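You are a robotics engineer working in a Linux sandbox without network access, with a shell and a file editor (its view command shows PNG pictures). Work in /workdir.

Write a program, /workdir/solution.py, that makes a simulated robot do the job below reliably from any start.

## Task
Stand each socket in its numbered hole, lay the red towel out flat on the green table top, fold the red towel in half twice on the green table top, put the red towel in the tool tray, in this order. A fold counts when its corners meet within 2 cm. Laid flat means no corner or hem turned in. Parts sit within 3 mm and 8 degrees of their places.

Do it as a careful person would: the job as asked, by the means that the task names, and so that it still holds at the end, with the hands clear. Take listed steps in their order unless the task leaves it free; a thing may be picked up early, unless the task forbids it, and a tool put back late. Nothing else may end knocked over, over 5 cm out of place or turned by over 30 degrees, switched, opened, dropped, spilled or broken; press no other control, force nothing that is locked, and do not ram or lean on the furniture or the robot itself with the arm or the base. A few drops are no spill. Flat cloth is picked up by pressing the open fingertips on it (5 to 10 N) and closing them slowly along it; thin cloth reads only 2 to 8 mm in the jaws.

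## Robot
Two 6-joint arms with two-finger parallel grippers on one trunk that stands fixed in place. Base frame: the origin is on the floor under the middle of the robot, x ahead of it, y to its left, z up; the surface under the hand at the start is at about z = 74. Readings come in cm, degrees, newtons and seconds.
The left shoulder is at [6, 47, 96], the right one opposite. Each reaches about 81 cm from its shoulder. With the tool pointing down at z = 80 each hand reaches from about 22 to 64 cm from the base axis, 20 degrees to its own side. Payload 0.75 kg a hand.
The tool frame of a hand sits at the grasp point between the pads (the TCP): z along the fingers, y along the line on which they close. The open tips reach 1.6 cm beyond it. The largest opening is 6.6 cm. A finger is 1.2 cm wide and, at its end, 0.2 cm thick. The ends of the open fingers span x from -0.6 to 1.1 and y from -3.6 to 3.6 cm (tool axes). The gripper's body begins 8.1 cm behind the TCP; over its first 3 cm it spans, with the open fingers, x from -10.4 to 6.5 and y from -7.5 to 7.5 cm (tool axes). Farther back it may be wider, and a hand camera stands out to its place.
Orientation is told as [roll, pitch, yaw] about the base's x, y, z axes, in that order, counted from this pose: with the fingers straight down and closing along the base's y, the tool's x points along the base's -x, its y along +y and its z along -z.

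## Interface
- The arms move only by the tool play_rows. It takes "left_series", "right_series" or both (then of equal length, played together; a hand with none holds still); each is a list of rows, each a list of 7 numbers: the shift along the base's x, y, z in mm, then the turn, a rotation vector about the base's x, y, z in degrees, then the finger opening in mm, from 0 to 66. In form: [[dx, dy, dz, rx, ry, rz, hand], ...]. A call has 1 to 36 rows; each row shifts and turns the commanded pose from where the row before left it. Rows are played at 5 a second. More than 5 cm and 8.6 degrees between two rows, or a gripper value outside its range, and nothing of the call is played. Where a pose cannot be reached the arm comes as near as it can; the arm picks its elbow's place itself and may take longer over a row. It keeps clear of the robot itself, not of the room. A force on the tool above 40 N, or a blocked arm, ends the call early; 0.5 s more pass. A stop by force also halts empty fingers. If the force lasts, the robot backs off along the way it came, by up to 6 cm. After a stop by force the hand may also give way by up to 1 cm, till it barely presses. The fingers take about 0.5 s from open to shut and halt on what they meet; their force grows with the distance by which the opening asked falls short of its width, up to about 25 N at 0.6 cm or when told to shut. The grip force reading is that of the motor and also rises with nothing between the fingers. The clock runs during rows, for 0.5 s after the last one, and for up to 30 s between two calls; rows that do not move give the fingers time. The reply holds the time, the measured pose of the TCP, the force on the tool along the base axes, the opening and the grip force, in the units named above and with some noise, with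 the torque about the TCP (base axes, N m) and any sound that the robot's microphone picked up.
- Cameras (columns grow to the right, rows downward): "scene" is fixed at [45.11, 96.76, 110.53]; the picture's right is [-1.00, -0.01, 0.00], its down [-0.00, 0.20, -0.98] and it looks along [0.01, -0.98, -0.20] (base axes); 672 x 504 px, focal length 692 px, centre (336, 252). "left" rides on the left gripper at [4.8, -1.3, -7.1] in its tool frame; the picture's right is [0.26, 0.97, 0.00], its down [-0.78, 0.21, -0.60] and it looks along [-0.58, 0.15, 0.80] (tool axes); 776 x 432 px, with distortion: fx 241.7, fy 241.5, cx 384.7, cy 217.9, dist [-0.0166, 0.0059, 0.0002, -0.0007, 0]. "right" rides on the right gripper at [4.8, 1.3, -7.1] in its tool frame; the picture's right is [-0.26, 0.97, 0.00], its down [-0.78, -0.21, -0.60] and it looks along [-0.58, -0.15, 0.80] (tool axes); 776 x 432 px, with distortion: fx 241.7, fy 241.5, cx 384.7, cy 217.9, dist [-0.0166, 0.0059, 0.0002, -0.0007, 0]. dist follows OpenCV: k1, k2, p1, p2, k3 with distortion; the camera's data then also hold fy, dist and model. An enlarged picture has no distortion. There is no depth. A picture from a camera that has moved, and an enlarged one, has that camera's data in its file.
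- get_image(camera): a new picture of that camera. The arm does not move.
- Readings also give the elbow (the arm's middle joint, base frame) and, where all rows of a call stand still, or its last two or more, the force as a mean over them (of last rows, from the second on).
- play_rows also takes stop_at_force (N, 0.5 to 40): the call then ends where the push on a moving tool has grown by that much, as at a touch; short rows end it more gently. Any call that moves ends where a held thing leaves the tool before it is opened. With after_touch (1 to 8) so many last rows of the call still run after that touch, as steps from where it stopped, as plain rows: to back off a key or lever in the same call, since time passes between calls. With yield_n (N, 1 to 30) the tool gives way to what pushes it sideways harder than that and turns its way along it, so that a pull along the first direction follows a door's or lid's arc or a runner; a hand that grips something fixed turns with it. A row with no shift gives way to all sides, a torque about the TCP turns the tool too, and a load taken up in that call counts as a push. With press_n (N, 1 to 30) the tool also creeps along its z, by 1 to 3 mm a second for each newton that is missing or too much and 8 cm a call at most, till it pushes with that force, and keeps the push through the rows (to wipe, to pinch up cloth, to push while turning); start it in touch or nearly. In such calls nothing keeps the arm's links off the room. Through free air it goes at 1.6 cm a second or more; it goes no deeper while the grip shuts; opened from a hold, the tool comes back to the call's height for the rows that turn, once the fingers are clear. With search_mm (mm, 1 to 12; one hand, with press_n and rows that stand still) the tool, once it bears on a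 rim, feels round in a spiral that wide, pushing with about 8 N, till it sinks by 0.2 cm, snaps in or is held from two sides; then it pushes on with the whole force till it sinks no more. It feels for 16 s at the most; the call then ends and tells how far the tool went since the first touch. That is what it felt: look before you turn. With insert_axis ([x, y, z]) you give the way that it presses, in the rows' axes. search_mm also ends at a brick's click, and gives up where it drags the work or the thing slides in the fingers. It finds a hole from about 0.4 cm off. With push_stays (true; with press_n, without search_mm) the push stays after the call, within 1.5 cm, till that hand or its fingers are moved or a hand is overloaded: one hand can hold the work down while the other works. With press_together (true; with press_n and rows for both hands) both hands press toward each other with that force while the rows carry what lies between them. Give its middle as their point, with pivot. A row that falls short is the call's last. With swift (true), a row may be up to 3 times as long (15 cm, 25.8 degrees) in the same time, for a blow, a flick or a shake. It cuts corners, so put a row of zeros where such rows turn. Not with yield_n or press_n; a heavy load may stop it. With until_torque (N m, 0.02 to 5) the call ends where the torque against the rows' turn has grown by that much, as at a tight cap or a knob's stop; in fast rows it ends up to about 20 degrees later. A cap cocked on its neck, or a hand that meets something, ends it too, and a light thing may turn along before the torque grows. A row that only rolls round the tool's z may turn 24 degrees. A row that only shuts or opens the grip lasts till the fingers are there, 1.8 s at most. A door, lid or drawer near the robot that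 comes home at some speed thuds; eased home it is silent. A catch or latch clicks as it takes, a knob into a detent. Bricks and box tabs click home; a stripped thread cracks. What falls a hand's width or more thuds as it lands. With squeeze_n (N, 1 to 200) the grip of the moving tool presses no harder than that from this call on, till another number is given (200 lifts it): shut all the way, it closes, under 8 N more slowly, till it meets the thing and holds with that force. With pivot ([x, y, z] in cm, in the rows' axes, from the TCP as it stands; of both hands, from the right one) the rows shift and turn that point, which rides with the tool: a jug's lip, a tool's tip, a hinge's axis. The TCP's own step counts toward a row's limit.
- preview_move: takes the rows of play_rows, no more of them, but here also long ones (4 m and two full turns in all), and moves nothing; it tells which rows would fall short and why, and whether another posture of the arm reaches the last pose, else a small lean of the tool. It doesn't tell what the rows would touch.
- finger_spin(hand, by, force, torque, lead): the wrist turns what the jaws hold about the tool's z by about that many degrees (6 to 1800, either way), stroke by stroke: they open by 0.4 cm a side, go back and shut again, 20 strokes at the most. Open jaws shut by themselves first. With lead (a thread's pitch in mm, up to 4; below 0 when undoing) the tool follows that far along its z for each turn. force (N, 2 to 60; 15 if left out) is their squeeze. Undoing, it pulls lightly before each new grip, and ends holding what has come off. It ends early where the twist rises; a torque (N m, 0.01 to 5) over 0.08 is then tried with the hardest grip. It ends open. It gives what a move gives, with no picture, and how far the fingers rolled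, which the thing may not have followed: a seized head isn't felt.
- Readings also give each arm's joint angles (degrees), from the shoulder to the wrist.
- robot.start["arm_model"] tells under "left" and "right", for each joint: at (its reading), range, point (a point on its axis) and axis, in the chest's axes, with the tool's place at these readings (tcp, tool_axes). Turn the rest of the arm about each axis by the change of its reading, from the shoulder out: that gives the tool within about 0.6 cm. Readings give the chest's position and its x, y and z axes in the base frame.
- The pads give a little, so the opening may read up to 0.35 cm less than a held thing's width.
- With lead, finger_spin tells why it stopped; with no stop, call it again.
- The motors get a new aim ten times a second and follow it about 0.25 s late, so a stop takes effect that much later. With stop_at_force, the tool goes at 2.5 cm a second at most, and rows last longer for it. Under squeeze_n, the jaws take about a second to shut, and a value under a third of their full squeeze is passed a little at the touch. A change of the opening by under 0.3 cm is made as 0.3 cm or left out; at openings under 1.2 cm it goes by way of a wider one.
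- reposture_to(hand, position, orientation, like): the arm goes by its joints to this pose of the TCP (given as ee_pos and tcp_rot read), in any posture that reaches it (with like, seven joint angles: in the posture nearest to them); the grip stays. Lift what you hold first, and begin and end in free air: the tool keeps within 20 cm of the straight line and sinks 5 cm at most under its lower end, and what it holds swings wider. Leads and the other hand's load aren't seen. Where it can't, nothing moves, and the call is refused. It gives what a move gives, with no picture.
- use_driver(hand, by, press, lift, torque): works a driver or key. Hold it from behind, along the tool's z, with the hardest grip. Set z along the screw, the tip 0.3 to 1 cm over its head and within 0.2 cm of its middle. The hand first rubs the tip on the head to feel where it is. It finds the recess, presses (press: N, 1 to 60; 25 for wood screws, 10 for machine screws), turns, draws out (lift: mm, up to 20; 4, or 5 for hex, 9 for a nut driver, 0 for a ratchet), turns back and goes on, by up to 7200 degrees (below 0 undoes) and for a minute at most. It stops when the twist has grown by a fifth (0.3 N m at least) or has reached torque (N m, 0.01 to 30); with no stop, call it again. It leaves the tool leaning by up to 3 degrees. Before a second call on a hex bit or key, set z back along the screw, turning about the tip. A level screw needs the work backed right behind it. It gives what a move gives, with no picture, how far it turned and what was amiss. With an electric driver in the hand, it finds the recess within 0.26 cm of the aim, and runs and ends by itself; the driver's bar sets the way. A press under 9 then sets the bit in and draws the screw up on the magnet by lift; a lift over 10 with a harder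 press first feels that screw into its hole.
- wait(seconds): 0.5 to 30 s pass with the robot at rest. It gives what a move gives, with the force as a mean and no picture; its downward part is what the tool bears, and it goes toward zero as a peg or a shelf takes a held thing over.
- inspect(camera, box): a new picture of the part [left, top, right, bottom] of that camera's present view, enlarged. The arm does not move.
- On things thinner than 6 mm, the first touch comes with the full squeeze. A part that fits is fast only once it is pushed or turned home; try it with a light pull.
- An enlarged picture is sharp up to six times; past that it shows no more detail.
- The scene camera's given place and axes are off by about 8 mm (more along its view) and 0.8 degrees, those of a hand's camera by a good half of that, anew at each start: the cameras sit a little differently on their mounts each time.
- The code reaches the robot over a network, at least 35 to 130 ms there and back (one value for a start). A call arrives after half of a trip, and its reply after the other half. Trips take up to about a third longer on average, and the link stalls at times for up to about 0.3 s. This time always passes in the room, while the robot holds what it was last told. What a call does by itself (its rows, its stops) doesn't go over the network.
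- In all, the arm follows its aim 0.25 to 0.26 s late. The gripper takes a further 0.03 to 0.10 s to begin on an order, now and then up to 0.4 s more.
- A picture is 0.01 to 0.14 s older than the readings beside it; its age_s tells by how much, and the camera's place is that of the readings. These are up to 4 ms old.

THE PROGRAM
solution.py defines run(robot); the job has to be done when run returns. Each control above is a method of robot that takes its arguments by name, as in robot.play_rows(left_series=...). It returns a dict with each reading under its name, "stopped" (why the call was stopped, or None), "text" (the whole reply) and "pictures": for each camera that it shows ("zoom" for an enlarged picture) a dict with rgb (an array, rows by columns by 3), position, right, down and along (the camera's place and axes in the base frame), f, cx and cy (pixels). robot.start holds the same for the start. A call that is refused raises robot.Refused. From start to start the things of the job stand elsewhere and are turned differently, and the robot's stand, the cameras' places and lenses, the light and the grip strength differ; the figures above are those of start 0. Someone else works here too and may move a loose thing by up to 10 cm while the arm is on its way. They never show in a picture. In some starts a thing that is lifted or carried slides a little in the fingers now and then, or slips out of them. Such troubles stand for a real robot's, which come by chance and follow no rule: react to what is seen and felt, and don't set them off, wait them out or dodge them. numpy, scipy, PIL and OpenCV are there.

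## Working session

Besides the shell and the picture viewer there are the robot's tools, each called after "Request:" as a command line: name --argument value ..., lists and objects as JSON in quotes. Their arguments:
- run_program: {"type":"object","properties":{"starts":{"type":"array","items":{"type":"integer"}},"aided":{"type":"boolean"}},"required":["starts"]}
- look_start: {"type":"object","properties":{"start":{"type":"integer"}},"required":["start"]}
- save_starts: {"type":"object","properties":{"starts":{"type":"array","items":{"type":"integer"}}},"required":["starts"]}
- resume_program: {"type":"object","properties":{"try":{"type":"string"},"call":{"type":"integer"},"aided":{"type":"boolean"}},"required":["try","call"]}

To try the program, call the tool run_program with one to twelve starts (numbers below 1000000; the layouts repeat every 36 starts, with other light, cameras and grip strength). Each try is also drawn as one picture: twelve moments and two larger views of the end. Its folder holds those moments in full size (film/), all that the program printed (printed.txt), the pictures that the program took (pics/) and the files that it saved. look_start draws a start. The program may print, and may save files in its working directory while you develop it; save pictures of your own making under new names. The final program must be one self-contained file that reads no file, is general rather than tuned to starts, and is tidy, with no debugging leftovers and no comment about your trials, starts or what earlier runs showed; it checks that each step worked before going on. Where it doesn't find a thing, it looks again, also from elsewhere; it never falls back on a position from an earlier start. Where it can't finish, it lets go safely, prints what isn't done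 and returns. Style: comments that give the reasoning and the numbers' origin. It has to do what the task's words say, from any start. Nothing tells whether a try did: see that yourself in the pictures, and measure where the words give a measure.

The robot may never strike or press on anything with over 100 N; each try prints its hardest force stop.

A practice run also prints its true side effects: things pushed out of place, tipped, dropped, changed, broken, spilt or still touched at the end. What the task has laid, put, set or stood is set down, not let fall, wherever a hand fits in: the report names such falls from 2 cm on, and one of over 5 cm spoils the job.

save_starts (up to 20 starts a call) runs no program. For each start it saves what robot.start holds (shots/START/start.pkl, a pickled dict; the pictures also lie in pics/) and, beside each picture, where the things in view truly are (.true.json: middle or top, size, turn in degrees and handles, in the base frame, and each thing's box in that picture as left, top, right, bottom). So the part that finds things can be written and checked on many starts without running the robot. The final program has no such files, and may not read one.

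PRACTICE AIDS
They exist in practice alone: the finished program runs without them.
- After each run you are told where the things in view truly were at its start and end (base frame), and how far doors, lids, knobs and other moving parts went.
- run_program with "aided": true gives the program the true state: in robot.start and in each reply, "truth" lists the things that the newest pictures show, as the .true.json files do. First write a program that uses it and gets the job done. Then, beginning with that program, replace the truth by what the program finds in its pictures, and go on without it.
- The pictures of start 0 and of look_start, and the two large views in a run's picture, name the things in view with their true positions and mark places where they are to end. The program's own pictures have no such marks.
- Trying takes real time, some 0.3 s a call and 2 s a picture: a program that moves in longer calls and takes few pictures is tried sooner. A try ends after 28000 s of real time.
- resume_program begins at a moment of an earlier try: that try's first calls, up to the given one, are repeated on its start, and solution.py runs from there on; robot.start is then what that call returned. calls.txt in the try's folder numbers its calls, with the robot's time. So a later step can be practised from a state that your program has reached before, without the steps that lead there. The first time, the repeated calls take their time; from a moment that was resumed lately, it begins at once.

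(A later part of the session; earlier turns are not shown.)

```bash
cd /workdir/dev; cat p1_core.py
```

```text
"""Sockets into their block; then the towel: laid flat, folded twice and put in the tray.

Lengths are in cm in the base frame and angles in radians, unless a name says otherwise.
"""
import itertools

import cv2
import numpy as np
from scipy import ndimage, optimize
from scipy.spatial.transform import Rotation

TABLE = 74.0                  # height of the table top (robot description)
UP = np.array([0.0, 0.0, 1.0])
DEG = np.pi / 180
FULL_OPEN = 6.6               # largest opening of the jaws
TIP = 1.6                     # the fingertips reach this far beyond the TCP


class Trouble(Exception):
    """A step cannot be done; the message says which."""


# ---------------------------------------------------------------------------- geometry

def turn(vector):
    """Rotation matrix of a rotation vector."""
    return cv2.Rodrigues(np.asarray(vector, float))[0]


def turn_of(matrix):
    """Rotation vector of a rotation matrix."""
    return Rotation.from_matrix(matrix).as_rotvec()


def about_y(angle):
    c, s = np.cos(angle), np.sin(angle)
    return np.array([[c, 0, s], [0, 1, 0], [-s, 0, c]])


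def about_z(angle):
    c, s = np.cos(angle), np.sin(angle)
    return np.array([[c, -s, 0], [s, c, 0], [0, 0, 1]])


def hand_axes(heading, tilt=0.0):
    """Tool axes with level jaws, the fingers leaning from straight down by tilt toward heading."""
    return about_z(heading) @ about_y(np.pi - tilt)


def wrap(angle):
    return (angle + np.pi) % (2 * np.pi) - np.pi


def norm(vector):
    return np.linalg.norm(vector, axis=-1)


def unit(vector):
    return vector / np.maximum(norm(vector), 1e-9)[..., None]


def direction(angle):
    return np.array([np.cos(angle), np.sin(angle)])


def bearing(vector):
    return np.arctan2(vector[1], vector[0])


def left_of(vector):
    return np.array([-vector[1], vector[0]])


def at_height(points, z):
    """Points of the plan view (x, y), given the height z."""
    points = np.asarray(points, float)[..., :2]
    return np.concatenate([points, np.full(points.shape[:-1] + (1,), z)], -1)


def between(a, b, share):
    """The pose that lies this share of the way from pose a to pose b; a pose is (place, axes)."""
    return a[0] + share * (b[0] - a[0]), turn(share * turn_of(b[1] @ a[1].T)) @ a[1]


# ---------------------------------------------------------------------------- arms

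# Link lengths and the crank in the upper arm, from the joint points of arm_model.
UPPER_ARM, FOREARM, HAND, CRANK = 30.585, 30.0, 19.97, 11.23 * DEG
MOVING_JOINTS = [0, 1, 3, 4, 5, 6]      # the third of the seven joints that are read is a dummy
# Half the dead band of each joint: a joint that turns back stands still until its aim has moved
# by twice this. Measured by stepping the tool to and fro and comparing aim and reading.
DEAD_BAND = np.array([0.12, 0.5, 0.45, 0.05, 0.12, 0.05]) * DEG
# To lift the arm, the shoulder needs this much more for each cm that the hand is out.
LIFT_BAND = np.array([0, 0.03, 0, 0, 0, 0]) * DEG
# Corners of the hand in the tool's axes, from the robot description: the bases of the fingers,
# the bracket on its back, the camera, and the wrist.
HAND_CORNERS = np.array([[x, side * y, z] for side in (-1, 1) for x, y, z in (
    (-1.5, 7.0, -8.1), (1.5, 7.0, -8.1), (-1.5, 7.0, -11.1), (1.5, 7.0, -11.1), (-10.4, 2.5, -8.1),
    (-10.4, 2.5, -13.0), (6.5, 3.5, -7.0), (6.5, 3.5, -11.1), (4.0, 4.0, -22.0), (-4.0, 4.0, -22.0))])
# The same parts as balls of 4 cm radius, for keeping the two hands apart.
HAND_BALLS = np.array([[0, 0, -1], [0, 3.5, -9.5], [0, -3.5, -9.5], [-7, 0, -10.5], [3, 0, -9], [0, 0, -15], [0, 0, -20]])


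class Arm:
    """Kinematics of one arm. Its joint readings are off by constant angles, and its camera sits
    a little off its given place; calibrate() finds both, and all poses here are true ones."""

    def __init__(self, name, start):
        model = start["arm_model"][name]
        self.name = name
        self.side = 1 if name == "left" else -1
        self.shoulder = np.array(model["point"][1]) + start["chest position"]
        self.range = np.array(model["range"])[MOVING_JOINTS] * DEG
        # The left arm counts its three rolling joints the other way round.
        self.signs = np.array([-self.side, 1, 1, -self.side, 1, -self.side])
        self.read = np.array(model["at"])[MOVING_JOINTS] * DEG * self.signs
        place, axes = self.forward(self.read)
        picture = start["pictures"][name]
        self.given_mount = (axes.T @ (picture["position"] - place), axes.T @ picture_axes(picture))
        self.balance = colour_balance(picture["rgb"])
        self.errors = np.zeros(12)      # joint offsets, then shift and turn of the camera
        self.lead = np.zeros(6)         # how far each joint's aim is ahead of the joint
        self.asked = FULL_OPEN
        self.opening = start[name + "_opening"]
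        self.squeeze = 0.0
        self.force = np.zeros(3)  # dev

    def forward(self, q):
        upper, fore = q[1] + CRANK, q[1] + q[2]
        out = UPPER_ARM * np.sin(upper) + FOREARM * np.sin(fore)
        up = UPPER_ARM * np.cos(upper) + FOREARM * np.cos(fore)
        axes = about_z(q[0]) @ about_y(fore) @ about_z(q[3]) @ about_y(q[4]) @ about_z(q[5])
        wrist = self.shoulder + [out * np.cos(q[0]), out * np.sin(q[0]), up]
        return wrist + HAND * axes[:, 2], axes

    def inverse(self, pose, near=None):
        """Joint angles with the elbow up; a pose out of reach gives a straight elbow."""
        place, axes = pose
        wrist = place - HAND * axes[:, 2] - self.shoulder
        span = norm(wrist)
        bend = np.arccos(np.clip((span ** 2 - UPPER_ARM ** 2 - FOREARM ** 2)
                                 / (2 * UPPER_ARM * FOREARM), -1, 1))
        upper = (np.arctan2(np.hypot(wrist[0], wrist[1]), wrist[2])
                 - np.arctan2(FOREARM * np.sin(bend), UPPER_ARM + FOREARM * np.cos(bend)))
        waist = bearing(wrist)
        m = (about_z(waist) @ about_y(upper + bend)).T @ axes
        q = np.array([waist, upper - CRANK, bend + CRANK, np.arctan2(m[1, 2], m[0, 2]),
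                      np.arccos(np.clip(m[2, 2], -1, 1)), np.arctan2(m[2, 1], -m[2, 0])])
        if near is None:
            return q
        # The wrist has a second, flipped posture; an arm under way stays in the nearer one.
        flipped = q * [1, 1, 1, 1, -1, 1] + [0, 0, 0, np.pi, 0, np.pi]
        return near + min(wrap(q - near), wrap(flipped - near), key=norm)

    def margin(self, pose):
        """The angle by which the joints stay inside their useful ranges at this pose. The elbow
        keeps 14 degrees off straight and the wrist 15, as small steps need large turns there."""
        q = self.inverse(pose) - self.errors[:6]
        low, high = self.range.T.copy()
        low[2], low[4] = CRANK + 14 * DEG, 15 * DEG
        low[3], high[3] = -100 * DEG, 100 * DEG
        return min((q - low).min(), (high - q).min()) - 2 * DEG

    def pose(self):
        return self.forward(self.read + self.errors[:6])

    def tip(self):
        place, axes = self.pose()
        return place + TIP * axes[:, 2]

    def camera(self, read, errors=None):
        errors = self.errors if errors is None else errors
        place, axes = self.forward(read + errors[:6])
        shift, mount = self.given_mount
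        return place + axes @ (shift + errors[6:9]), axes @ turn(errors[9:]) @ mount

    def radial(self, point):
        """The heading from the shoulder to a point."""
        return bearing(np.asarray(point)[:2] - self.shoulder[:2])

    def within_band(self, lead, joints):
        out = norm(self.forward(joints)[0][:2] - self.shoulder[:2])
        return np.clip(lead, -DEAD_BAND - LIFT_BAND * out, DEAD_BAND)

    def take(self, reply, aim=None):
        """Note a reply's readings. aim: the last row's joint angles and their lead."""
        name = self.name
        axes = Rotation.from_euler("xyz", reply[name + "_tcp_rot"], degrees=True).as_matrix()
        coarse = np.array(reply[name + "_joint angles"])[MOVING_JOINTS] * DEG * self.signs
        fine = self.inverse((np.array(reply[name + "_ee_pos"]), axes @ hand_axes(0)), coarse)
        # The pose is read more finely than the joints, but fixes them badly near a singularity.
        read = fine if np.abs(fine - coarse).max() < 0.4 * DEG else coarse
        joints, lead = aim or (self.read, self.lead)
        # A joint that has followed its aim is at the edge of its band, wherever it came to rest.
        followed = (read - self.read) * np.sign(lead) > 0.15 * DEG
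        lead = np.where(followed & (np.abs(lead) >= DEAD_BAND), lead, joints + lead - read)
        if "commanded pose is now the measured one" in (reply.get("stopped") or ""):
            lead = np.zeros(6)
        self.lead, self.read = self.within_band(lead, read), read
        self.opening, self.squeeze = reply[name + "_opening"], reply[name + "_gripper_force"]
        self.force = np.array(reply[name + "_wrist_force"])  # dev

    def rows(self, poses):
        """Rows that lead through these poses, each joint's aim led across its dead band."""
        path = [self.read]
        for pose in poses:
            path.append(self.inverse(pose, path[-1] + self.errors[:6]) - self.errors[:6])
        # A joint is worth leading across its band only where it has a tenth of a degree to go.
        moving = np.ptp(path, axis=0) > 0.1 * DEG
        lead, rows = self.lead, []
        before = self.forward(self.read + lead)
        for joints, goal in zip(path, path[1:]):
            lead = self.within_band(lead + 20 * moving * (goal - joints), goal)
            after = self.forward(goal + lead)
            rows.append((np.r_[10 * (after[0] - before[0]), turn_of(after[1] @ before[1].T) / DEG], (goal, lead)))
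            before = after
        return rows

    def steered(self, point, target, axes):
        """The pose near axes that takes a point of the hand (in the tool's axes) to target with
        the elbow still. In a short way down the elbow hardly turns, so its dead band would show in
        full as a side step; the wrist, with half the band and half the lever, stands in for it."""
        joints = self.read + self.errors[:6]

        def pose(steps):
            return self.forward(joints + np.insert(steps, 2, 0))

        def misfit(steps):
            place, turned = pose(steps)
            return np.r_[(place + turned @ point - target) / 0.01, turn_of(turned @ axes.T) / DEG]

        return pose(optimize.least_squares(misfit, np.zeros(5)).x)

    def dipped(self, pose, depth):
        """The pose that lies depth lower by a turn of the shoulder alone."""
        return self.forward(self.inverse(pose) + [0, depth / norm(pose[0][:2] - self.shoulder[:2]), 0, 0, 0, 0])

    def by_joints(self, goal):
        """Waypoints to a pose on which every joint turns evenly, so that the wrist is never straight."""
        start = self.pose()
        poses = map(self.forward, np.linspace(self.inverse(start), self.inverse(goal), 5)[1:])
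        return [(at_height(place, max(place[2], min(start[0][2], goal[0][2]))), axes) for place, axes in poses]


class Rig:
    """The robot: moves, grips and pictures, all in true poses."""

    def __init__(self, robot):
        self.robot = robot
        self.left, self.right = Arm("left", robot.start), Arm("right", robot.start)
        self.arms = (self.left, self.right)
        self.wall = -np.inf             # y of the wall at the table's right end, once it is seen
        self.front = None               # x of the table's near edge, likewise

    def wall_gap(self, pose):
        return (pose[0] + HAND_CORNERS @ pose[1].T)[:, 1].min() - self.wall

    def fits(self, arm, *poses):
        """How freely an arm takes these poses: its least margin, where a cm beyond the first to
        the wall counts like 5 degrees in a joint. Below zero it cannot take them."""
        return min(min(arm.margin(pose), (self.wall_gap(pose) - 1) * 5 * DEG) for pose in poses)

    @staticmethod
    def hand_gap(left, right):
        a, b = (place + HAND_BALLS @ axes.T for place, axes in (left, right))
        return norm(a[:, None] - b).min() - 8

    def way(self, start, goal, height):
        """Waypoints that rise to height, cross over, keeping off the wall, and come down."""
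        ends = [(at_height(place, max(place[2], height)), axes) for place, axes in (start, goal)]
        across = [between(*ends, share) for share in np.linspace(0, 1, 7)]
        across[1:-1] = [(place + [0, max(0, 1.5 - self.wall_gap((place, axes))), 0], axes) for place, axes in across[1:-1]]
        return across + [goal]

    def travel(self, arm, goal, height=84.0, **options):
        return self.go(arm, *self.way(arm.pose(), goal, height), **options)

    def play(self, rows, openings, **options):
        """Play rows ({arm: [(step, aim), ...]}) with an opening for each; True if none stopped."""
        count = len(next(iter(rows.values())))
        for first in range(0, count, 36):
            part = slice(first, first + 36)
            series = {arm.name + "_series": [[*map(float, step), 10 * float(opening)] for
                                             (step, _), opening in zip(rows[arm][part], openings[arm][part])]
                      for arm in rows}
            reply = self.robot.play_rows(**series, **options)
            for arm in self.arms:
                arm.take(reply, rows[arm][part][-1][1] if arm in rows else None)
            for arm in rows:
                arm.asked = openings[arm][part][-1]
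            if reply["stopped"]:
                return False
        return True

    def move(self, paths, speed=16.0, openings=None, rest=0, **options):
        """Move arms together along their waypoints ({arm: [pose, ...]}, equally many), at up to
        speed (cm/s), easing in and out; then stand for rest rows."""
        paths = {arm: [arm.pose()] + list(path) for arm, path in paths.items()}
        # Legs are timed by the slower hand; 30 degrees a second stays inside a row's limit.
        legs = np.max([[max(norm(b[0] - a[0]) / speed, norm(turn_of(b[1] @ a[1].T)) / (30 * DEG))
                        for a, b in zip(path, path[1:])] for path in paths.values()], axis=0)
        marks = np.r_[0, np.cumsum(legs + 1e-6)]
        count = int(np.ceil(marks[-1] * 5))
        pace = np.ones(1) if count <= 1 else np.r_[0.5, np.ones(count - 1), 0.35]
        where = np.interp(np.cumsum(pace) / pace.sum() * marks[-1], marks, np.arange(len(marks)))
        where = np.r_[where, np.full(rest, where[-1])]
        legs = np.minimum(where.astype(int), len(marks) - 2)
        rows = {arm: arm.rows([between(path[i], path[i + 1], w - i) for i, w in zip(legs, where)])
                for arm, path in paths.items()}
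        rows = within_row_limits(rows)
        count = len(next(iter(rows.values())))
        openings = {arm: [(openings or {}).get(arm, arm.asked)] * count for arm in paths}
        return self.play(rows, openings, **options)

    def go(self, arm, *path, opening=None, **options):
        return self.move({arm: path}, openings=None if opening is None else {arm: opening}, **options)

    def settle(self, goals, within=0.15, tries=3):
        """Correct what friction left of the last move, until each TCP is at its goal."""
        for _ in range(tries):
            off = {arm: [goal] for arm, goal in goals.items() if norm(arm.pose()[0] - goal[0]) > within}
            if not off:
                return True
            self.move(off, speed=5)
        return all(norm(arm.pose()[0] - goal[0]) <= 2 * within for arm, goal in goals.items())

    def jaws(self, openings, **options):
        """Stand still and take the jaws through these openings ({arm: [cm, ...]})."""
        rows = {arm: [(np.zeros(6), None)] * len(steps) for arm, steps in openings.items()}
        return self.play(rows, openings, **options)

    def unwind(self, arm, pose):
        """If an arm's wrist has flipped over, go to a pose in the usual posture."""
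        if abs(arm.read[3]) > 120 * DEG or arm.read[4] < 0:
            joints = arm.inverse(pose) - arm.errors[:6]
            place, axes = arm.forward(joints)
            reply = self.robot.reposture_to(
                hand=arm.name, position=place.tolist(), like=np.insert(joints * arm.signs / DEG, 2, 0).tolist(),
                orientation=Rotation.from_matrix(axes @ hand_axes(0).T).as_euler("xyz", degrees=True).tolist())
            for each in self.arms:
                each.take(reply)

    def look(self, arm):
        return View(self.robot.get_image(camera=arm.name)["pictures"][arm.name], arm)


def within_row_limits(rows):
    """Split the rows that would pass the limit of 5 cm and 8.6 degrees."""
    split = {arm: [] for arm in rows}
    for group in zip(*rows.values()):
        parts = 1 + int(max(max(norm(step[:3]) / 49, norm(step[3:]) / 8.5) for step, _ in group))
        for arm, (step, aim) in zip(rows, group):
            split[arm] += [(step / parts, aim)] * parts
    return split


# ---------------------------------------------------------------------------- pictures

def picture_axes(picture):
    u, _, vt = np.linalg.svd(np.array([picture["right"], picture["down"], picture["along"]]).T)
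    return u @ vt


def hsv(rgb):
    """Hue in degrees (-180 to 180, red at 0), saturation and brightness (0 to 1)."""
    smooth = cv2.GaussianBlur(rgb.astype(np.float32) / 255, (0, 0), 0.7)
    hue, saturation, value = cv2.split(cv2.cvtColor(smooth, cv2.COLOR_RGB2HSV))
    return np.where(hue > 180, hue - 360, hue), saturation, value


def colour_balance(rgb):
    """Gains that undo a camera's colour cast, by giving the table top one fixed green."""
    hue, saturation, value = hsv(rgb)
    table = (hue > 75) & (saturation > 0.2) & (value > 0.15)
    if table.mean() < 0.01:
        return np.ones(3)
    return np.array([0.70, 1.0, 0.76]) / np.median(rgb[table] / np.maximum(rgb[table][:, 1:2], 1), axis=0)


class Plan:
    """A grid over the table, onto which pictures are redrawn as if seen from straight above.
    Rows run along x and columns along y."""

    def __init__(self, low, high, cell):
        self.low, self.cell = np.array(low, float), cell
        self.points = np.stack(np.meshgrid(np.arange(low[0], high[0], cell),
                                           np.arange(low[1], high[1], cell), indexing="ij"), -1)

    @classmethod
    def around(cls, centre, radius, cell):
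        return cls(np.asarray(centre)[:2] - radius, np.asarray(centre)[:2] + radius, cell)

    def place(self, row_column):
        return self.low + self.cell * np.asarray(row_column, float)

    def sample(self, image, points):
        index = (np.asarray(points)[..., :2] - self.low) / self.cell
        return ndimage.map_coordinates(image.astype(np.float32), np.moveaxis(index, -1, 0), order=1)


class View:
    """A hand camera's picture. It keeps the joint readings, so its pose follows the calibration."""

    def __init__(self, picture, arm):
        self.arm, self.rgb, self.opening = arm, picture["rgb"], arm.opening
        self.focal = np.array([picture["f"], picture.get("fy", picture["f"])])
        self.centre = np.array([picture["cx"], picture["cy"]])
        self.dist = np.array(picture.get("dist", np.zeros(5)), float)
        self.read = arm.read

    def pose(self):
        return self.arm.camera(self.read)

    def pixels(self, points):
        """Where points appear; those behind the camera are put far outside the picture."""
        place, axes = self.pose()
        local = (points - place) @ axes
        depth = np.maximum(local[..., 2], 1e-3)
        x, y = local[..., 0] / depth, local[..., 1] / depth
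        r2 = np.minimum(x * x + y * y, 6)
        k1, k2, p1, p2, k3 = self.dist
        gain = 1 + r2 * (k1 + r2 * (k2 + r2 * k3))
        bent = np.stack([x * gain + 2 * p1 * x * y + p2 * (r2 + 2 * x * x),
                         y * gain + 2 * p2 * x * y + p1 * (r2 + 2 * y * y)], -1)
        return np.where(local[..., 2:] > 0.5, bent * self.focal + self.centre, -1e4)

    def sights(self, pixels):
        """Lines of sight through pixels, in the camera's axes, with depth 1."""
        matrix = np.array([[self.focal[0], 0, self.centre[0]], [0, self.focal[1], self.centre[1]], [0, 0, 1]])
        flat = cv2.undistortPoints(np.array(pixels, float).reshape(-1, 1, 2), matrix, self.dist)
        return at_height(flat.reshape(-1, 2), 1.0)

    def from_above(self, plan, z, image=None):
        """The picture (or an image of its size) redrawn on the level z."""
        pixels = self.pixels(at_height(plan.points, z)).astype(np.float32)
        return cv2.remap(self.rgb if image is None else image, pixels, None, cv2.INTER_LINEAR)

    def sees(self, plan, z, slant):
        """Which points of a plan lie no farther out than slant times the camera's height over z."""
        camera = self.pose()[0]
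        return norm(plan.points - camera[:2]) < slant * (camera[2] - z)

    def colours(self):
        return hsv(self.rgb * self.arm.balance)

    def green(self):
        hue, saturation, value = self.colours()
        return ((hue > 75) | (hue < -175)) & (saturation > 0.16) & (value > 0.07)

    def red(self):
        hue, saturation, value = self.colours()
        return (hue > -25) & (hue < 17) & (saturation > 0.35) & (value > 0.06)


def disc(radius):
    size = 2 * int(round(radius)) + 1
    return cv2.getStructuringElement(cv2.MORPH_ELLIPSE, (size, size))


# ---------------------------------------------------------------------------- calibration

def table_marks(view):
    """Stains of the table top in a view: their places, lines of sight and SIFT descriptors."""
    camera = view.pose()[0]
    # Beyond 2.4 times the camera's height (25 degrees above the table) the stains smear.
    reach = min(2.4 * (camera[2] - TABLE), 50)
    plan = Plan.around(camera, reach, 0.15)
    green = view.from_above(plan, TABLE, view.green().astype(np.uint8))
    green = cv2.morphologyEx(green, cv2.MORPH_CLOSE, disc(3)) & (norm(plan.points - camera[:2]) < reach)
    green = cv2.erode(green, disc(4))
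    weight = green.astype(np.float32)
    light = np.log(view.from_above(plan, TABLE)[..., 1].astype(np.float32) + 5)
    # Taking out the local mean takes out shadows and the exposure.
    light -= cv2.blur(light * weight, (35, 35)) / (cv2.blur(weight, (35, 35)) + 1e-3)
    image = np.clip(128 + 400 * light * weight, 0, 255).astype(np.uint8)
    keys, descriptors = cv2.SIFT_create(1200, contrastThreshold=0.02).detectAndCompute(image, green)
    if len(keys) < 12:
        return None
    places = plan.place([key.pt[::-1] for key in keys])
    return places, view.sights(view.pixels(at_height(places, TABLE))), descriptors


def shared_marks(a, b):
    """Lines of sight of up to 60 stains that two views both show."""
    pairs = np.array([(m.queryIdx, m.trainIdx) for m, n in cv2.BFMatcher().knnMatch(a[2], b[2], k=2)
                      if m.distance < 0.8 * n.distance]).reshape(-1, 2)
    # 6 degrees of error in both views part a stain's two places by less than 14 cm.
    pairs = pairs[norm(a[0][pairs[:, 0]] - b[0][pairs[:, 1]]) < 14]
    if len(pairs) < 12:
        return None
    _, good = cv2.findHomography(a[0][pairs[:, 0]], b[0][pairs[:, 1]], cv2.RANSAC, 0.25)
    if good is None or good.sum() < 12:
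        return None
    pairs = pairs[good.ravel() > 0]
    pairs = pairs[np.linspace(0, len(pairs) - 1, min(60, len(pairs))).astype(int)]
    return a[1][pairs[:, 0]], b[1][pairs[:, 1]]


class Calibration:
    """Finds both arms' errors: with the right ones, every stain of the table top lies at one and
    the same place in all pictures that show it."""

    # Expected sizes of the errors, from the robot description: joints, camera shift, camera turn.
    SPREAD = np.tile([3 * DEG] * 6 + [0.6] * 3 + [0.5 * DEG] * 3, 2)

    def __init__(self, rig):
        self.arms, self.views, self.marks, self.links = rig.arms, [], [], []
        self.doubt = np.diag(self.SPREAD ** 2)

    def add(self, view):
        marks = table_marks(view)
        if marks is None:
            return
        for other, known in enumerate(self.marks):
            shared = shared_marks(marks, known)
            if shared is not None:
                self.links.append((len(self.views), other, *shared))
        self.views.append(view)
        self.marks.append(marks)

    def misfit(self, errors):
        """In pixels, how far each stain seen in one view falls from where the other view has it."""
        own = dict(zip(self.arms, errors.reshape(2, 12)))
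        poses = [view.arm.camera(view.read, own[view.arm]) for view in self.views]
        misses = []
        for i, j, a, b in self.links:
            for (p, axes), (q, other_axes), here, there in ((poses[i], poses[j], a, b), (poses[j], poses[i], b, a)):
                rays = here @ axes.T
                local = (p + rays * (TABLE - p[2]) / rays[:, 2:] - q) @ other_axes
                misses.append(local[:, :2] / local[:, 2:] - there[:, :2])
        return np.concatenate(misses) * self.views[0].focal[0]

    def solve(self):
        """Gauss-Newton steps that trust large misses less and less; gives the median miss."""
        if not self.links:
            return np.inf
        errors = np.concatenate([arm.errors for arm in self.arms])
        for _ in range(10):
            miss = self.misfit(errors)
            scale = max(1.0, 2 * np.median(norm(miss)))
            weight = np.repeat(1 / (1 + (norm(miss) / scale) ** 2), 2)
            slopes = np.array([(self.misfit(errors + step) - miss).ravel() / 1e-3
                               for step in np.diag(1e-3 * self.SPREAD)])
            normal = (slopes * weight) @ slopes.T + np.eye(24)
            step = np.linalg.solve(normal, slopes @ (weight * miss.ravel()) + errors / self.SPREAD)
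            errors = errors - step * self.SPREAD
            if np.abs(step).max() < 0.01:
                break
        for arm, own in zip(self.arms, errors.reshape(2, 12)):
            arm.errors = own
        self.doubt = np.linalg.inv(normal) * np.outer(self.SPREAD, self.SPREAD)
        return np.median(norm(self.misfit(errors)))
```

```bash
cd /workdir/dev; cat p3_sockets.py
```

```text
from p2_vision import *  # dev


# ---------------------------------------------------------------------------- the first look round

def looking(arm, place, tilt=0, roll=0):
    """A pose that leans out from the shoulder by tilt and is rolled about the fingers (degrees).
    The camera looks 36 degrees ahead of the fingers, so at a tilt of -25 it sees almost straight down."""
    place = np.array(place, float)
    return place, hand_axes(arm.radial(place), tilt * DEG) @ about_z(roll * DEG)


def survey(rig):
    """Look over the table with both hands and calibrate them; gives the right hand's views.
    The poses differ in reach, tilt and roll, so that the error of every joint shows."""
    tour = [(((38, 14, 95), -20, 0), ((45, -46, 95), -25, 0)),
            (((50, 18, 90), 15, 50), ((38, -44, 93), -15, -30)),
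            (((42, 22, 88), -15, -50), ((55, -47, 95), -20, 0)),
            (((55, 22, 87), 20, 0), ((66, -44, 90), 20, 25)),
            (((46, 20, 90), 0, 0), ((52, -24, 90), 15, -55)),
            (((34, 30, 96), -10, 0), ((42, -2, 88), 5, 40))]
    calibration = Calibration(rig)
    for shift in ((0, 0, 0), (-2, 3, 3)):
        views = []
        for stops in tour:
            rig.move({arm: [looking(arm, np.add(place, shift), *turns)] for arm, (place, *turns) in zip(rig.arms, stops)}, rest=2)
            views += [rig.look(arm) for arm in rig.arms]
        for view in views:
            calibration.add(view)
        # A sound fit leaves half a pixel, and links every view to a few others.
        miss = calibration.solve()
        note('calibration', miss, len(calibration.links), *[a.errors for a in rig.arms])  # dev
        keep('errors', [a.errors for a in rig.arms])  # dev
        if miss < 1.5 and len(calibration.links) >= 12:
            rig.wall, rig.front = find_wall(views[1::2]), find_front(views)
            note('wall', rig.wall, rig.front)  # dev
            return views[1::2]
    raise Trouble("the pictures of the table do not fit together")


def look_from(rig, stops):
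    """The right hand's views from these places, each with a tilt and a roll; the jaws stay as they are."""
    views = []
    for place, tilt, roll in stops:
        place = at_height(np.maximum(place[:2], [30, rig.wall + 13]), place[2])
        rig.travel(rig.right, looking(rig.right, place, tilt, roll), rest=2)
        views.append(rig.look(rig.right))
    return views


def tray_views(rig, tray):
    """Three views of where the tray was last seen, or else of the table's right end."""
    middle = np.array([42, rig.wall + 17]) if tray is None else tray[:2]
    rig.jaws({rig.right: [FULL_OPEN]})
    return look_from(rig, [(at_height(middle + shift, 93), tilt, roll)
                           for shift, tilt, roll in (((6, 2), -25, 0), ((-2, 4), -15, -25), ((9, -3), -20, 20))])


# ---------------------------------------------------------------------------- the sockets

TILTS = np.array([15, 20, 25, 30, 35, 40]) * DEG     # beyond 40 the camera comes down on the sockets
HEADINGS = np.arange(-90, 91, 10) * DEG
# The fingers cross a socket's axis 0.6 below its top and end 0.8 beyond it. That leaves them
# half a cm over the block when the socket is home.
GRIP_HEIGHT = SOCKET_HEIGHT - 0.6
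CARRY_HEIGHT = 81.2         # of a carried socket's foot: the arm may sag by 1.8, and sockets reach to 78.8
EASY_REACH = 66.5           # from the shoulder; with a tilt of 35 degrees this leaves 4 cm in hand
# Where to aim in turn, outward and sideways from a hole's middle. Chamfer and play catch a socket
# within 0.15, and a picture tells distance worse than direction.
HOLE_AIMS = [(0, 0), (-0.13, 0), (0.13, 0), (0, 0.12), (0, -0.12), (-0.26, 0), (0.26, 0), (0, 0)]


def gripping(foot, axes):
    return foot + GRIP_HEIGHT * UP - (TIP - 0.8) * axes[:, 2], axes


def hooking(place, axes, depth=1.2):
    """The pose with the shut fingertips this deep in a hole, through the middle of its mouth."""
    return at_height(place, BLOCK_TOP) + (depth / -axes[2, 2] - TIP) * axes[:, 2], axes


class Sockets:
    """Stands the sockets in the block, with the right hand. Holes that are out of reach or too
    near the wall are brought nearer: the fingertips, shut in an empty hole, slide the block, and
    slide it back before the last holes are filled."""

    def __init__(self, rig, views):
        self.rig, self.arm = rig, rig.right
        self.empty = list(range(5))
        self.towel = find_red(views, Plan(BENCH_LOW, BENCH_HIGH, 1.0))
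        self.tray, self.standing = None, {}
        self.read_tray(views[:3])
        self.block = find_block(views[2:5], self.empty)
        self.home = None            # where the block is to end
        self.grip = None            # the held socket's foot and axis, in the tool's axes

    # ------------------------------------------------------------ looking

    def read_tray(self, views):
        """Tell the sockets in the tray apart by their widths; the jaws check this later."""
        tray = find_tray(views)
        self.tray = self.tray if tray is None else tray
        found = [] if self.tray is None else find_sockets(views, self.tray)
        cost = np.array([[(circle[2] + 0.12 - SOCKET_WIDTHS[i]) ** 2 for circle in found] for i in self.empty])
        self.standing = {self.empty[row]: at_height(found[column], TRAY_FLOOR)
                         for row, column in zip(*optimize.linear_sum_assignment(cost))}
        note('tray', self.tray, 'standing', self.standing, 'found', *found)  # dev

    def look_at_block(self):
        """Find the block anew: from just short of where it should be, then from farther off. If
        someone has moved it, its home has moved with it."""
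        middle = np.array([68, -45]) if self.block is None else self.block[:2]
        out = middle - self.arm.shoulder[:2]
        near = self.arm.shoulder[:2] + unit(out) * min(norm(out) - 7, 61)
        views = []
        if self.grip is None:
            self.rig.jaws({self.arm: [FULL_OPEN]})
        for stops in ([(at_height(near, 90), 15, 0)],
                      [(at_height(near + [-5, 7], 93), 0, -20), (at_height(near + [-5, -7], 93), 0, 20)],
                      [((52, -22, 93), 0, -30), ((50, -48, 96), -15, 0)]):
            views += look_from(self.rig, stops)
            block = find_block(views, self.empty)
            if block is not None:
                self.block = block
                return
        raise Trouble("the socket block was not found")

    def follow_block(self):
        """Find a block that is not where it was left. Someone has moved it, and so its home."""
        before = self.block
        self.look_at_block()
        if norm(self.block[:2] - before[:2]) > 2:
            self.home = self.home + self.block[:2] - before[:2]

    # ------------------------------------------------------------ what the arm can reach

    def headings(self, foot, tilt):
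        """The headings at which a socket standing here can be held and lifted, the best first."""
        def ease(heading):
            axes = hand_axes(heading, tilt)
            return self.rig.fits(self.arm, gripping(foot, axes), gripping(at_height(foot, CARRY_HEIGHT), axes))

        eases = {heading: ease(heading) for heading in HEADINGS}
        return sorted((heading for heading in HEADINGS if eases[heading] > 0),
                      key=lambda heading: 0.05 * abs(heading - self.arm.radial(foot)) - min(eases[heading], 8 * DEG))

    def seat(self, index, shift=0):
        return at_height(placed(self.block, HOLES[index]) + shift, BLOCK_TOP - HOLE_DEPTH)

    def reaches(self, index, shift=0, tilts=TILTS[:-1]):
        return any(self.headings(self.seat(index, shift), tilt) for tilt in tilts[::-1])

    def choose_grip(self, foot, seat):
        """Axes for picking up and for setting down. They share their tilt, so the socket arrives
        upright; the least tilt that will do gives the camera the best view of the hole."""
        for tilt in TILTS:
            for there, here in itertools.product(self.headings(seat, tilt)[:3], self.headings(foot, tilt)):
                start, goal = (gripping(at_height(place, CARRY_HEIGHT), hand_axes(heading, tilt))
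                               for place, heading in ((foot, here), (seat, there)))
                if min(self.arm.margin(pose) for pose in self.rig.way(start, goal, 0)) > 0:
                    return start[1], goal[1]
        return None

    # ------------------------------------------------------------ sliding the block

    def clearance(self, shift):
        """The gaps that the shifted block leaves: to wall or towel, and to the tray."""
        block = self.block + np.r_[shift, np.zeros(4)]
        edge = placed(block, border(BLOCK_SIZE, 2.0))
        return (min(edge[:, 1].min() - self.rig.wall, beyond(block, BLOCK_SIZE, self.towel).min(initial=9) + 1.5),
                beyond(self.tray, TRAY_SIZE, edge).min())

    def fetching_shift(self, holes):
        """The shift that brings these holes within easy reach. The block stays off wall and towel;
        only where it must, it nudges the tray, by no more than 3 of the 5 cm that are allowed."""
        least, best = min(1.0, self.clearance(np.zeros(2))[0] - 0.05), (np.inf, None)
        for step in ring(1.0, 24):
            for shift in np.arange(17)[:, None] * step:
                gap, tray_gap = self.clearance(shift)
                if gap < least or tray_gap < -3:
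                    break
                places = placed(self.block, HOLES[holes]) + shift
                far = norm(places - self.arm.shoulder[:2]).max() - EASY_REACH
                cost = (max(far, 0) + 2 * max(far - 3, 0) + max(self.rig.wall + 8 - places[:, 1].min(), 0)
                        + 1.5 * max(1.5 - tray_gap, 0) + 0.1 * norm(shift))
                best = min(best, (cost, shift), key=lambda choice: choice[0])
        return best[1]

    def hook_path(self, index, shift):
        """Places and axes for sliding the block by a hole, each with the least tilt that reaches."""
        places = placed(self.block, HOLES[index]) + np.linspace(0, 1, 2 + int(norm(shift) / 5))[:, None] * shift
        for swing in np.array([0, -20, -40]) * DEG:
            heading = self.arm.radial(places[0]) + swing
            axes = [next((hand_axes(heading, tilt) for tilt in np.r_[TILTS, 45 * DEG] if self.rig.fits(
                self.arm, *[hooking(place, hand_axes(heading, tilt), depth) for depth in (1.2, -3.5)]) > 0), None)
                for place in places]
            if all(each is not None for each in axes):
                return places, axes
        return None

    def slide_block(self, shift):
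        """Slide the block, and look where it has got to. It turns least if the hole lies on the line
        of the slide, and ahead of the centre of its weight."""
        rig, arm = self.rig, self.arm
        # The widest socket weighs about as much as the block.
        weights = np.array([(width / SOCKET_WIDTHS[-1]) ** 2 * (i not in self.empty) for i, width in enumerate(SOCKET_WIDTHS)])
        centre = placed(self.block, weights @ HOLES / (1 + weights.sum()))

        def lever(index):
            along, across = own(np.r_[centre, bearing(shift)], placed(self.block, HOLES[index]))
            return abs(across) - 0.3 * along

        for index in sorted(self.empty, key=lever):
            path = self.hook_path(index, shift)
            if path is not None:
                break
        else:
            return False
        places, axes = path
        note('slide', index, shift, 'from', self.block, 'tilts', [int(np.arccos(-a[2, 2]) / DEG + .5) for a in axes])  # dev
        rig.travel(arm, hooking(places[0], axes[0], -3.5), opening=0.0, rest=1)
        seen, length = refine_block(rig.look(arm), self.block, self.empty)
        note('slide look', seen, length)  # dev
        if length < 8:
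            self.follow_block()
            return True
        places = places + placed(seen, HOLES[index]) - places[0]
        rig.go(arm, hooking(places[0], axes[0], -1.0), speed=6)
        rig.go(arm, hooking(places[0], axes[0]), speed=3)
        note('hooked', arm.tip(), hooking(places[0], axes[0])[0] - arm.pose()[0])  # dev
        if arm.tip()[2] < seen[3] - 0.5:
            for place, turned in zip(places[1:], axes[1:]):
                rig.go(arm, hooking(place, turned), speed=5)
                note('slid', arm.tip(), hooking(place, turned)[0] - arm.pose()[0], arm.force)  # dev
            self.block = seen + np.r_[shift, np.zeros(4)]
        self.withdraw(5)
        self.look_at_block()
        note('slid to', self.block)  # dev
        return True

    def slide_home(self):
        """Slide the block back to within 1.5 cm, or as far as its empty holes stay within reach."""
        way = self.home - self.block[:2]
        for shift in np.arange(norm(way) - 1.5, 1, -0.4)[:, None] * unit(way):
            if all(self.reaches(index, shift) for index in self.empty) and self.slide_block(shift):
                return True
        return False

    def withdraw(self, distance):
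        place, axes = self.arm.pose()
        self.rig.go(self.arm, (place + distance * unit(UP - axes[:, 2]), axes), speed=8)

    # ------------------------------------------------------------ one socket

    def holding(self, index):
        """The pads give, so the jaws read a mm less than the socket's width."""
        return abs(self.arm.opening + 0.1 - SOCKET_WIDTHS[index]) < 0.3

    def held(self):
        place, axes = self.arm.pose()
        return place + axes @ self.grip[0], axes @ self.grip[1]

    def note_grip(self, foot, axis):
        place, axes = self.arm.pose()
        self.grip = axes.T @ (foot - place), axes.T @ axis

    def close_on(self, index, foot, axis):
        """Shut the jaws on a socket and measure how it sits in them."""
        self.rig.jaws({self.arm: [0.0, 0.0]})
        place, axes = self.arm.pose()
        # Shutting has drawn the socket to the middle between the jaws.
        foot = foot - axes[:, 1] * ((foot + GRIP_HEIGHT * axis - place) @ axes[:, 1])
        foot, axis, share = refine_socket(self.rig.look(self.arm), foot, axis, SOCKET_WIDTHS[index],
                                          np.array([0.12, 0.12, 0.04, 0.008]))
        self.note_grip(foot, axis)
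        note('in hand', self.arm.opening, *self.grip, share)  # dev

    def let_go(self, index):
        self.rig.jaws({self.arm: [SOCKET_WIDTHS[index] + 1.4] * 2})
        self.grip = None

    def pick(self, index, axes):
        """Grip a socket and lift it; True if it is in the hand then."""
        rig, arm, width = self.rig, self.arm, SOCKET_WIDTHS[index]
        foot = self.standing.pop(index)
        rig.travel(arm, gripping(foot + 4.5 * UP, axes), opening=width + 2.6, rest=1)
        tops = [top for top in socket_tops(rig.look(arm), foot[2] + SOCKET_HEIGHT) if norm(top[:2] - foot[:2]) < 1.5]
        note('pick', index, foot, 'seen', *tops)  # dev
        if not tops:
            return False
        foot = at_height(tops[0], foot[2])
        rig.go(arm, gripping(foot + 1.5 * UP, axes), speed=8)
        rig.go(arm, gripping(foot, axes), speed=4)
        rig.settle({arm: gripping(foot, axes)}, within=0.3, tries=2)
        foot, _, share = refine_socket(rig.look(arm), foot, UP, width, np.array([0.25, 0.25, 0.08, 1e-3]))
        note('at socket', arm.pose()[0] - gripping(foot, axes)[0], share)  # dev
        self.close_on(index, foot, UP)
        gripped = int(np.abs(SOCKET_WIDTHS - 0.1 - arm.opening).argmin())
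        if gripped != index or not self.holding(index):
            if self.holding(gripped) and gripped in self.standing:
                self.standing[index], self.standing[gripped] = self.standing[gripped], foot
            self.let_go(max(index, gripped))
            return False
        place, turned = arm.pose()
        rig.go(arm, (place + (CARRY_HEIGHT - foot[2]) * UP, turned), speed=10)
        return self.holding(index)

    def check_grip(self, view, index):
        """Measure the socket in the hand again; widely, if the picture shows that it has slid."""
        same, slid = (refine_socket(view, *self.held(), SOCKET_WIDTHS[index], np.array(spread))
                      for spread in ([0.05, 0.05, 0.05, 0.008], [0.3, 0.3, 0.4, 0.1]))
        note('check grip', same[0] - self.held()[0], same[2], slid[0] - self.held()[0], slid[1], slid[2])  # dev
        self.note_grip(*(slid if slid[2] > same[2] + 0.08 else same)[:2])

    def from_hole(self, index):
        return self.held()[0] - block_points(self.block, HOLES[index])

    def over_hole(self, index, axes, height):
        """The pose near axes that holds the socket upright, its foot this high over its hole."""
        axes = turn(np.cross(axes @ self.grip[1], UP)) @ axes
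        return block_points(self.block, HOLES[index]) + height * UP - axes @ self.grip[0], axes

    def steer(self, index, offset, **options):
        """Take the socket's foot to this offset from the mouth of its hole."""
        axes = self.over_hole(index, self.arm.pose()[1], 0)[1]
        target = block_points(self.block, HOLES[index]) + offset
        self.rig.go(self.arm, self.arm.steered(self.grip[0], target, axes), speed=3, **options)
        note('steer', offset, self.from_hole(index), self.arm.force)  # dev

    def enter(self, index, aim):
        """Line the socket up just over its hole and dip it in; True if it has entered.
        The dip is the shoulder's alone: it is on its way down already, so no dead band shows, and
        a socket that lands on the rim stays there, pressed with a few newtons."""
        arm = self.arm
        out = unit(at_height(self.held()[0] - arm.shoulder, 0))
        lean = (arm.shoulder[2] - BLOCK_TOP) / norm(self.held()[0][:2] - arm.shoulder[:2])

        def on_arc(height):
            return (aim[0] + lean * height) * out + aim[1] * np.cross(UP, out) + height * UP

        for height in (0.9, 0.5, 0.4, 0.35, 0.3):
            now = self.from_hole(index)
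            if now[2] > max(height, 0.5) + 0.15 or norm(now - on_arc(now[2])) > 0.05:
                self.steer(index, on_arc(min(height, now[2] - 0.05)))
        self.rig.go(arm, arm.dipped(arm.pose(), self.from_hole(index)[2] + 0.85), speed=2, rest=1)
        note('dip', aim, self.from_hole(index), arm.force)  # dev
        return self.from_hole(index)[2] < -0.35

    def push_home(self, index):
        """Lower an entered socket until it sinks no more, let go and look; True if it is seated."""
        for _ in range(3):
            before = self.from_hole(index)
            self.steer(index, np.r_[before[:2], -HOLE_DEPTH - 0.4], rest=1)
            if not 0.3 - HOLE_DEPTH < self.from_hole(index)[2] < before[2] - 0.1:
                break
        if self.from_hole(index)[2] > 0.7 - HOLE_DEPTH:
            return False
        foot, axis = self.held()
        self.let_go(index)
        view = self.rig.look(self.arm)
        seat = at_height(foot, self.block[3] - HOLE_DEPTH)
        down, up = (refine_socket(view, *guess, SOCKET_WIDTHS[index], np.array([0.1, 0.1, 0.1, 0.02]), hidden=HOLE_DEPTH)
                    for guess in ((seat, UP), (foot, axis)))
        foot, axis, _ = up if up[2] > down[2] + 0.1 else down
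        note('seated', down[0] - seat, down[2], up[0] - seat, up[1], up[2])  # dev
        if foot[2] < seat[2] + 0.4:
            return True
        self.close_on(index, foot, axis)
        return False

    def insert(self, index, axes):
        """Bring the held socket over its hole and lower it in; True once it is seated.
        Socket and hole are measured in the same picture, so the arm's own errors drop out."""
        rig, arm = self.rig, self.arm
        height, level = CARRY_HEIGHT - BLOCK_TOP, self.block[3]
        rig.travel(arm, self.over_hole(index, axes, height), height=0)
        for aim in HOLE_AIMS:
            if not self.holding(index):
                return False
            if self.from_hole(index)[2] > 3:
                rig.go(arm, self.over_hole(index, axes, 2.4), speed=8, rest=1)
            view = rig.look(arm)
            self.check_grip(view, index)
            block, length = refine_block(view, np.r_[self.block[:3], level], self.empty)
            note('over hole', block, length)  # dev
            if length < 9:
                self.follow_block()
                if not self.reaches(index, tilts=TILTS):
                    return False
                rig.travel(arm, self.over_hole(index, axes, height), height=0)
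                continue
            self.block = block
            note('foot', self.from_hole(index))  # dev
            if norm(self.from_hole(index)[:2]) > 0.7:
                rig.go(arm, self.over_hole(index, axes, 1.8), speed=5)
                note('again', self.from_hole(index))  # dev
            if self.enter(index, aim) and self.push_home(index):
                return True
            place, turned = arm.pose()
            rig.go(arm, (place + (1.6 - self.from_hole(index)[2]) * UP, turned), speed=4, rest=1)
        return False

    def place(self, index):
        grips = self.choose_grip(self.standing[index], self.seat(index))
        note('PLACE', index, grips and [int(np.arccos(-a[2, 2]) / DEG + .5) for a in grips], grips and [int(bearing(a[:, 2]) / DEG) for a in grips], 'R', norm(self.seat(index)[:2] - self.arm.shoulder[:2]))  # dev
        if grips is None:
            raise Trouble("no grip takes the %d socket to its hole" % SOCKET_NAMES[index])
        foot = self.standing[index]
        try:
            if self.pick(index, grips[0]) and self.insert(index, grips[1]):
                self.empty.remove(index)
        finally:
            if index in self.empty: note('NOT PLACED', index, self.arm.opening, TRUTH.get(['thirteen', 'seventeen', 'nineteen', 'twenty-two', 'twenty-seven'][index] + ' millimetre socket'))  # dev
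            if self.grip is not None and self.holding(index):
                self.put_back(index, foot, grips[0])
            self.grip = None
            self.withdraw(4.5)

    def put_back(self, index, foot, axes):
        """Stand the held socket where it was taken from."""
        axes = turn(np.cross(axes @ self.grip[1], UP)) @ axes
        place = foot - axes @ self.grip[0]
        self.rig.travel(self.arm, (place + 2.5 * UP, axes), height=place[2] + CARRY_HEIGHT - foot[2])
        self.rig.go(self.arm, (place - 0.2 * UP, axes), speed=3, rest=1)
        self.standing[index] = at_height(self.held()[0], foot[2])
        self.let_go(index)

    def run(self):
        if self.block is None:
            self.look_at_block()
        self.home = self.block[:2]
        slides, looks, fetched = 0, 0, False
        for _ in range(30):
            if not self.empty:
                return
            # Farthest first, so that no socket stands between the camera and the next hole.
            order = sorted(self.empty, key=lambda i: -norm(self.seat(i)[:2] - self.arm.shoulder[:2]))
            # The last hole stays empty for sliding the block back.
            awkward = [i for i in order if not self.reaches(i, self.home - self.block[:2])][:len(order) - 1]
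            wanted = awkward or order
            # Once the block has been slid, the steepest tilt is better than sliding it to and fro.
            tilts = TILTS if slides else TILTS[:-1]
            if slides < 8 and not awkward and not fetched and norm(self.home - self.block[:2]) > 3 and self.slide_home():
                slides += 1
            elif slides < 8 and not self.reaches(wanted[0], tilts=tilts) and self.fetch(wanted):
                slides, fetched = slides + 1, True
            elif wanted[0] in self.standing:
                self.place(wanted[0])
                fetched = False
            elif looks < 4:
                self.read_tray(tray_views(self.rig, self.tray))
                looks += 1
            else:
                raise Trouble("the %d socket was not found" % SOCKET_NAMES[wanted[0]])
        raise Trouble("the %d socket does not go in" % SOCKET_NAMES[self.empty[0]])

    def fetch(self, holes):
        shift = self.fetching_shift(holes)
        return norm(shift) > 0.5 and self.slide_block(shift)
```

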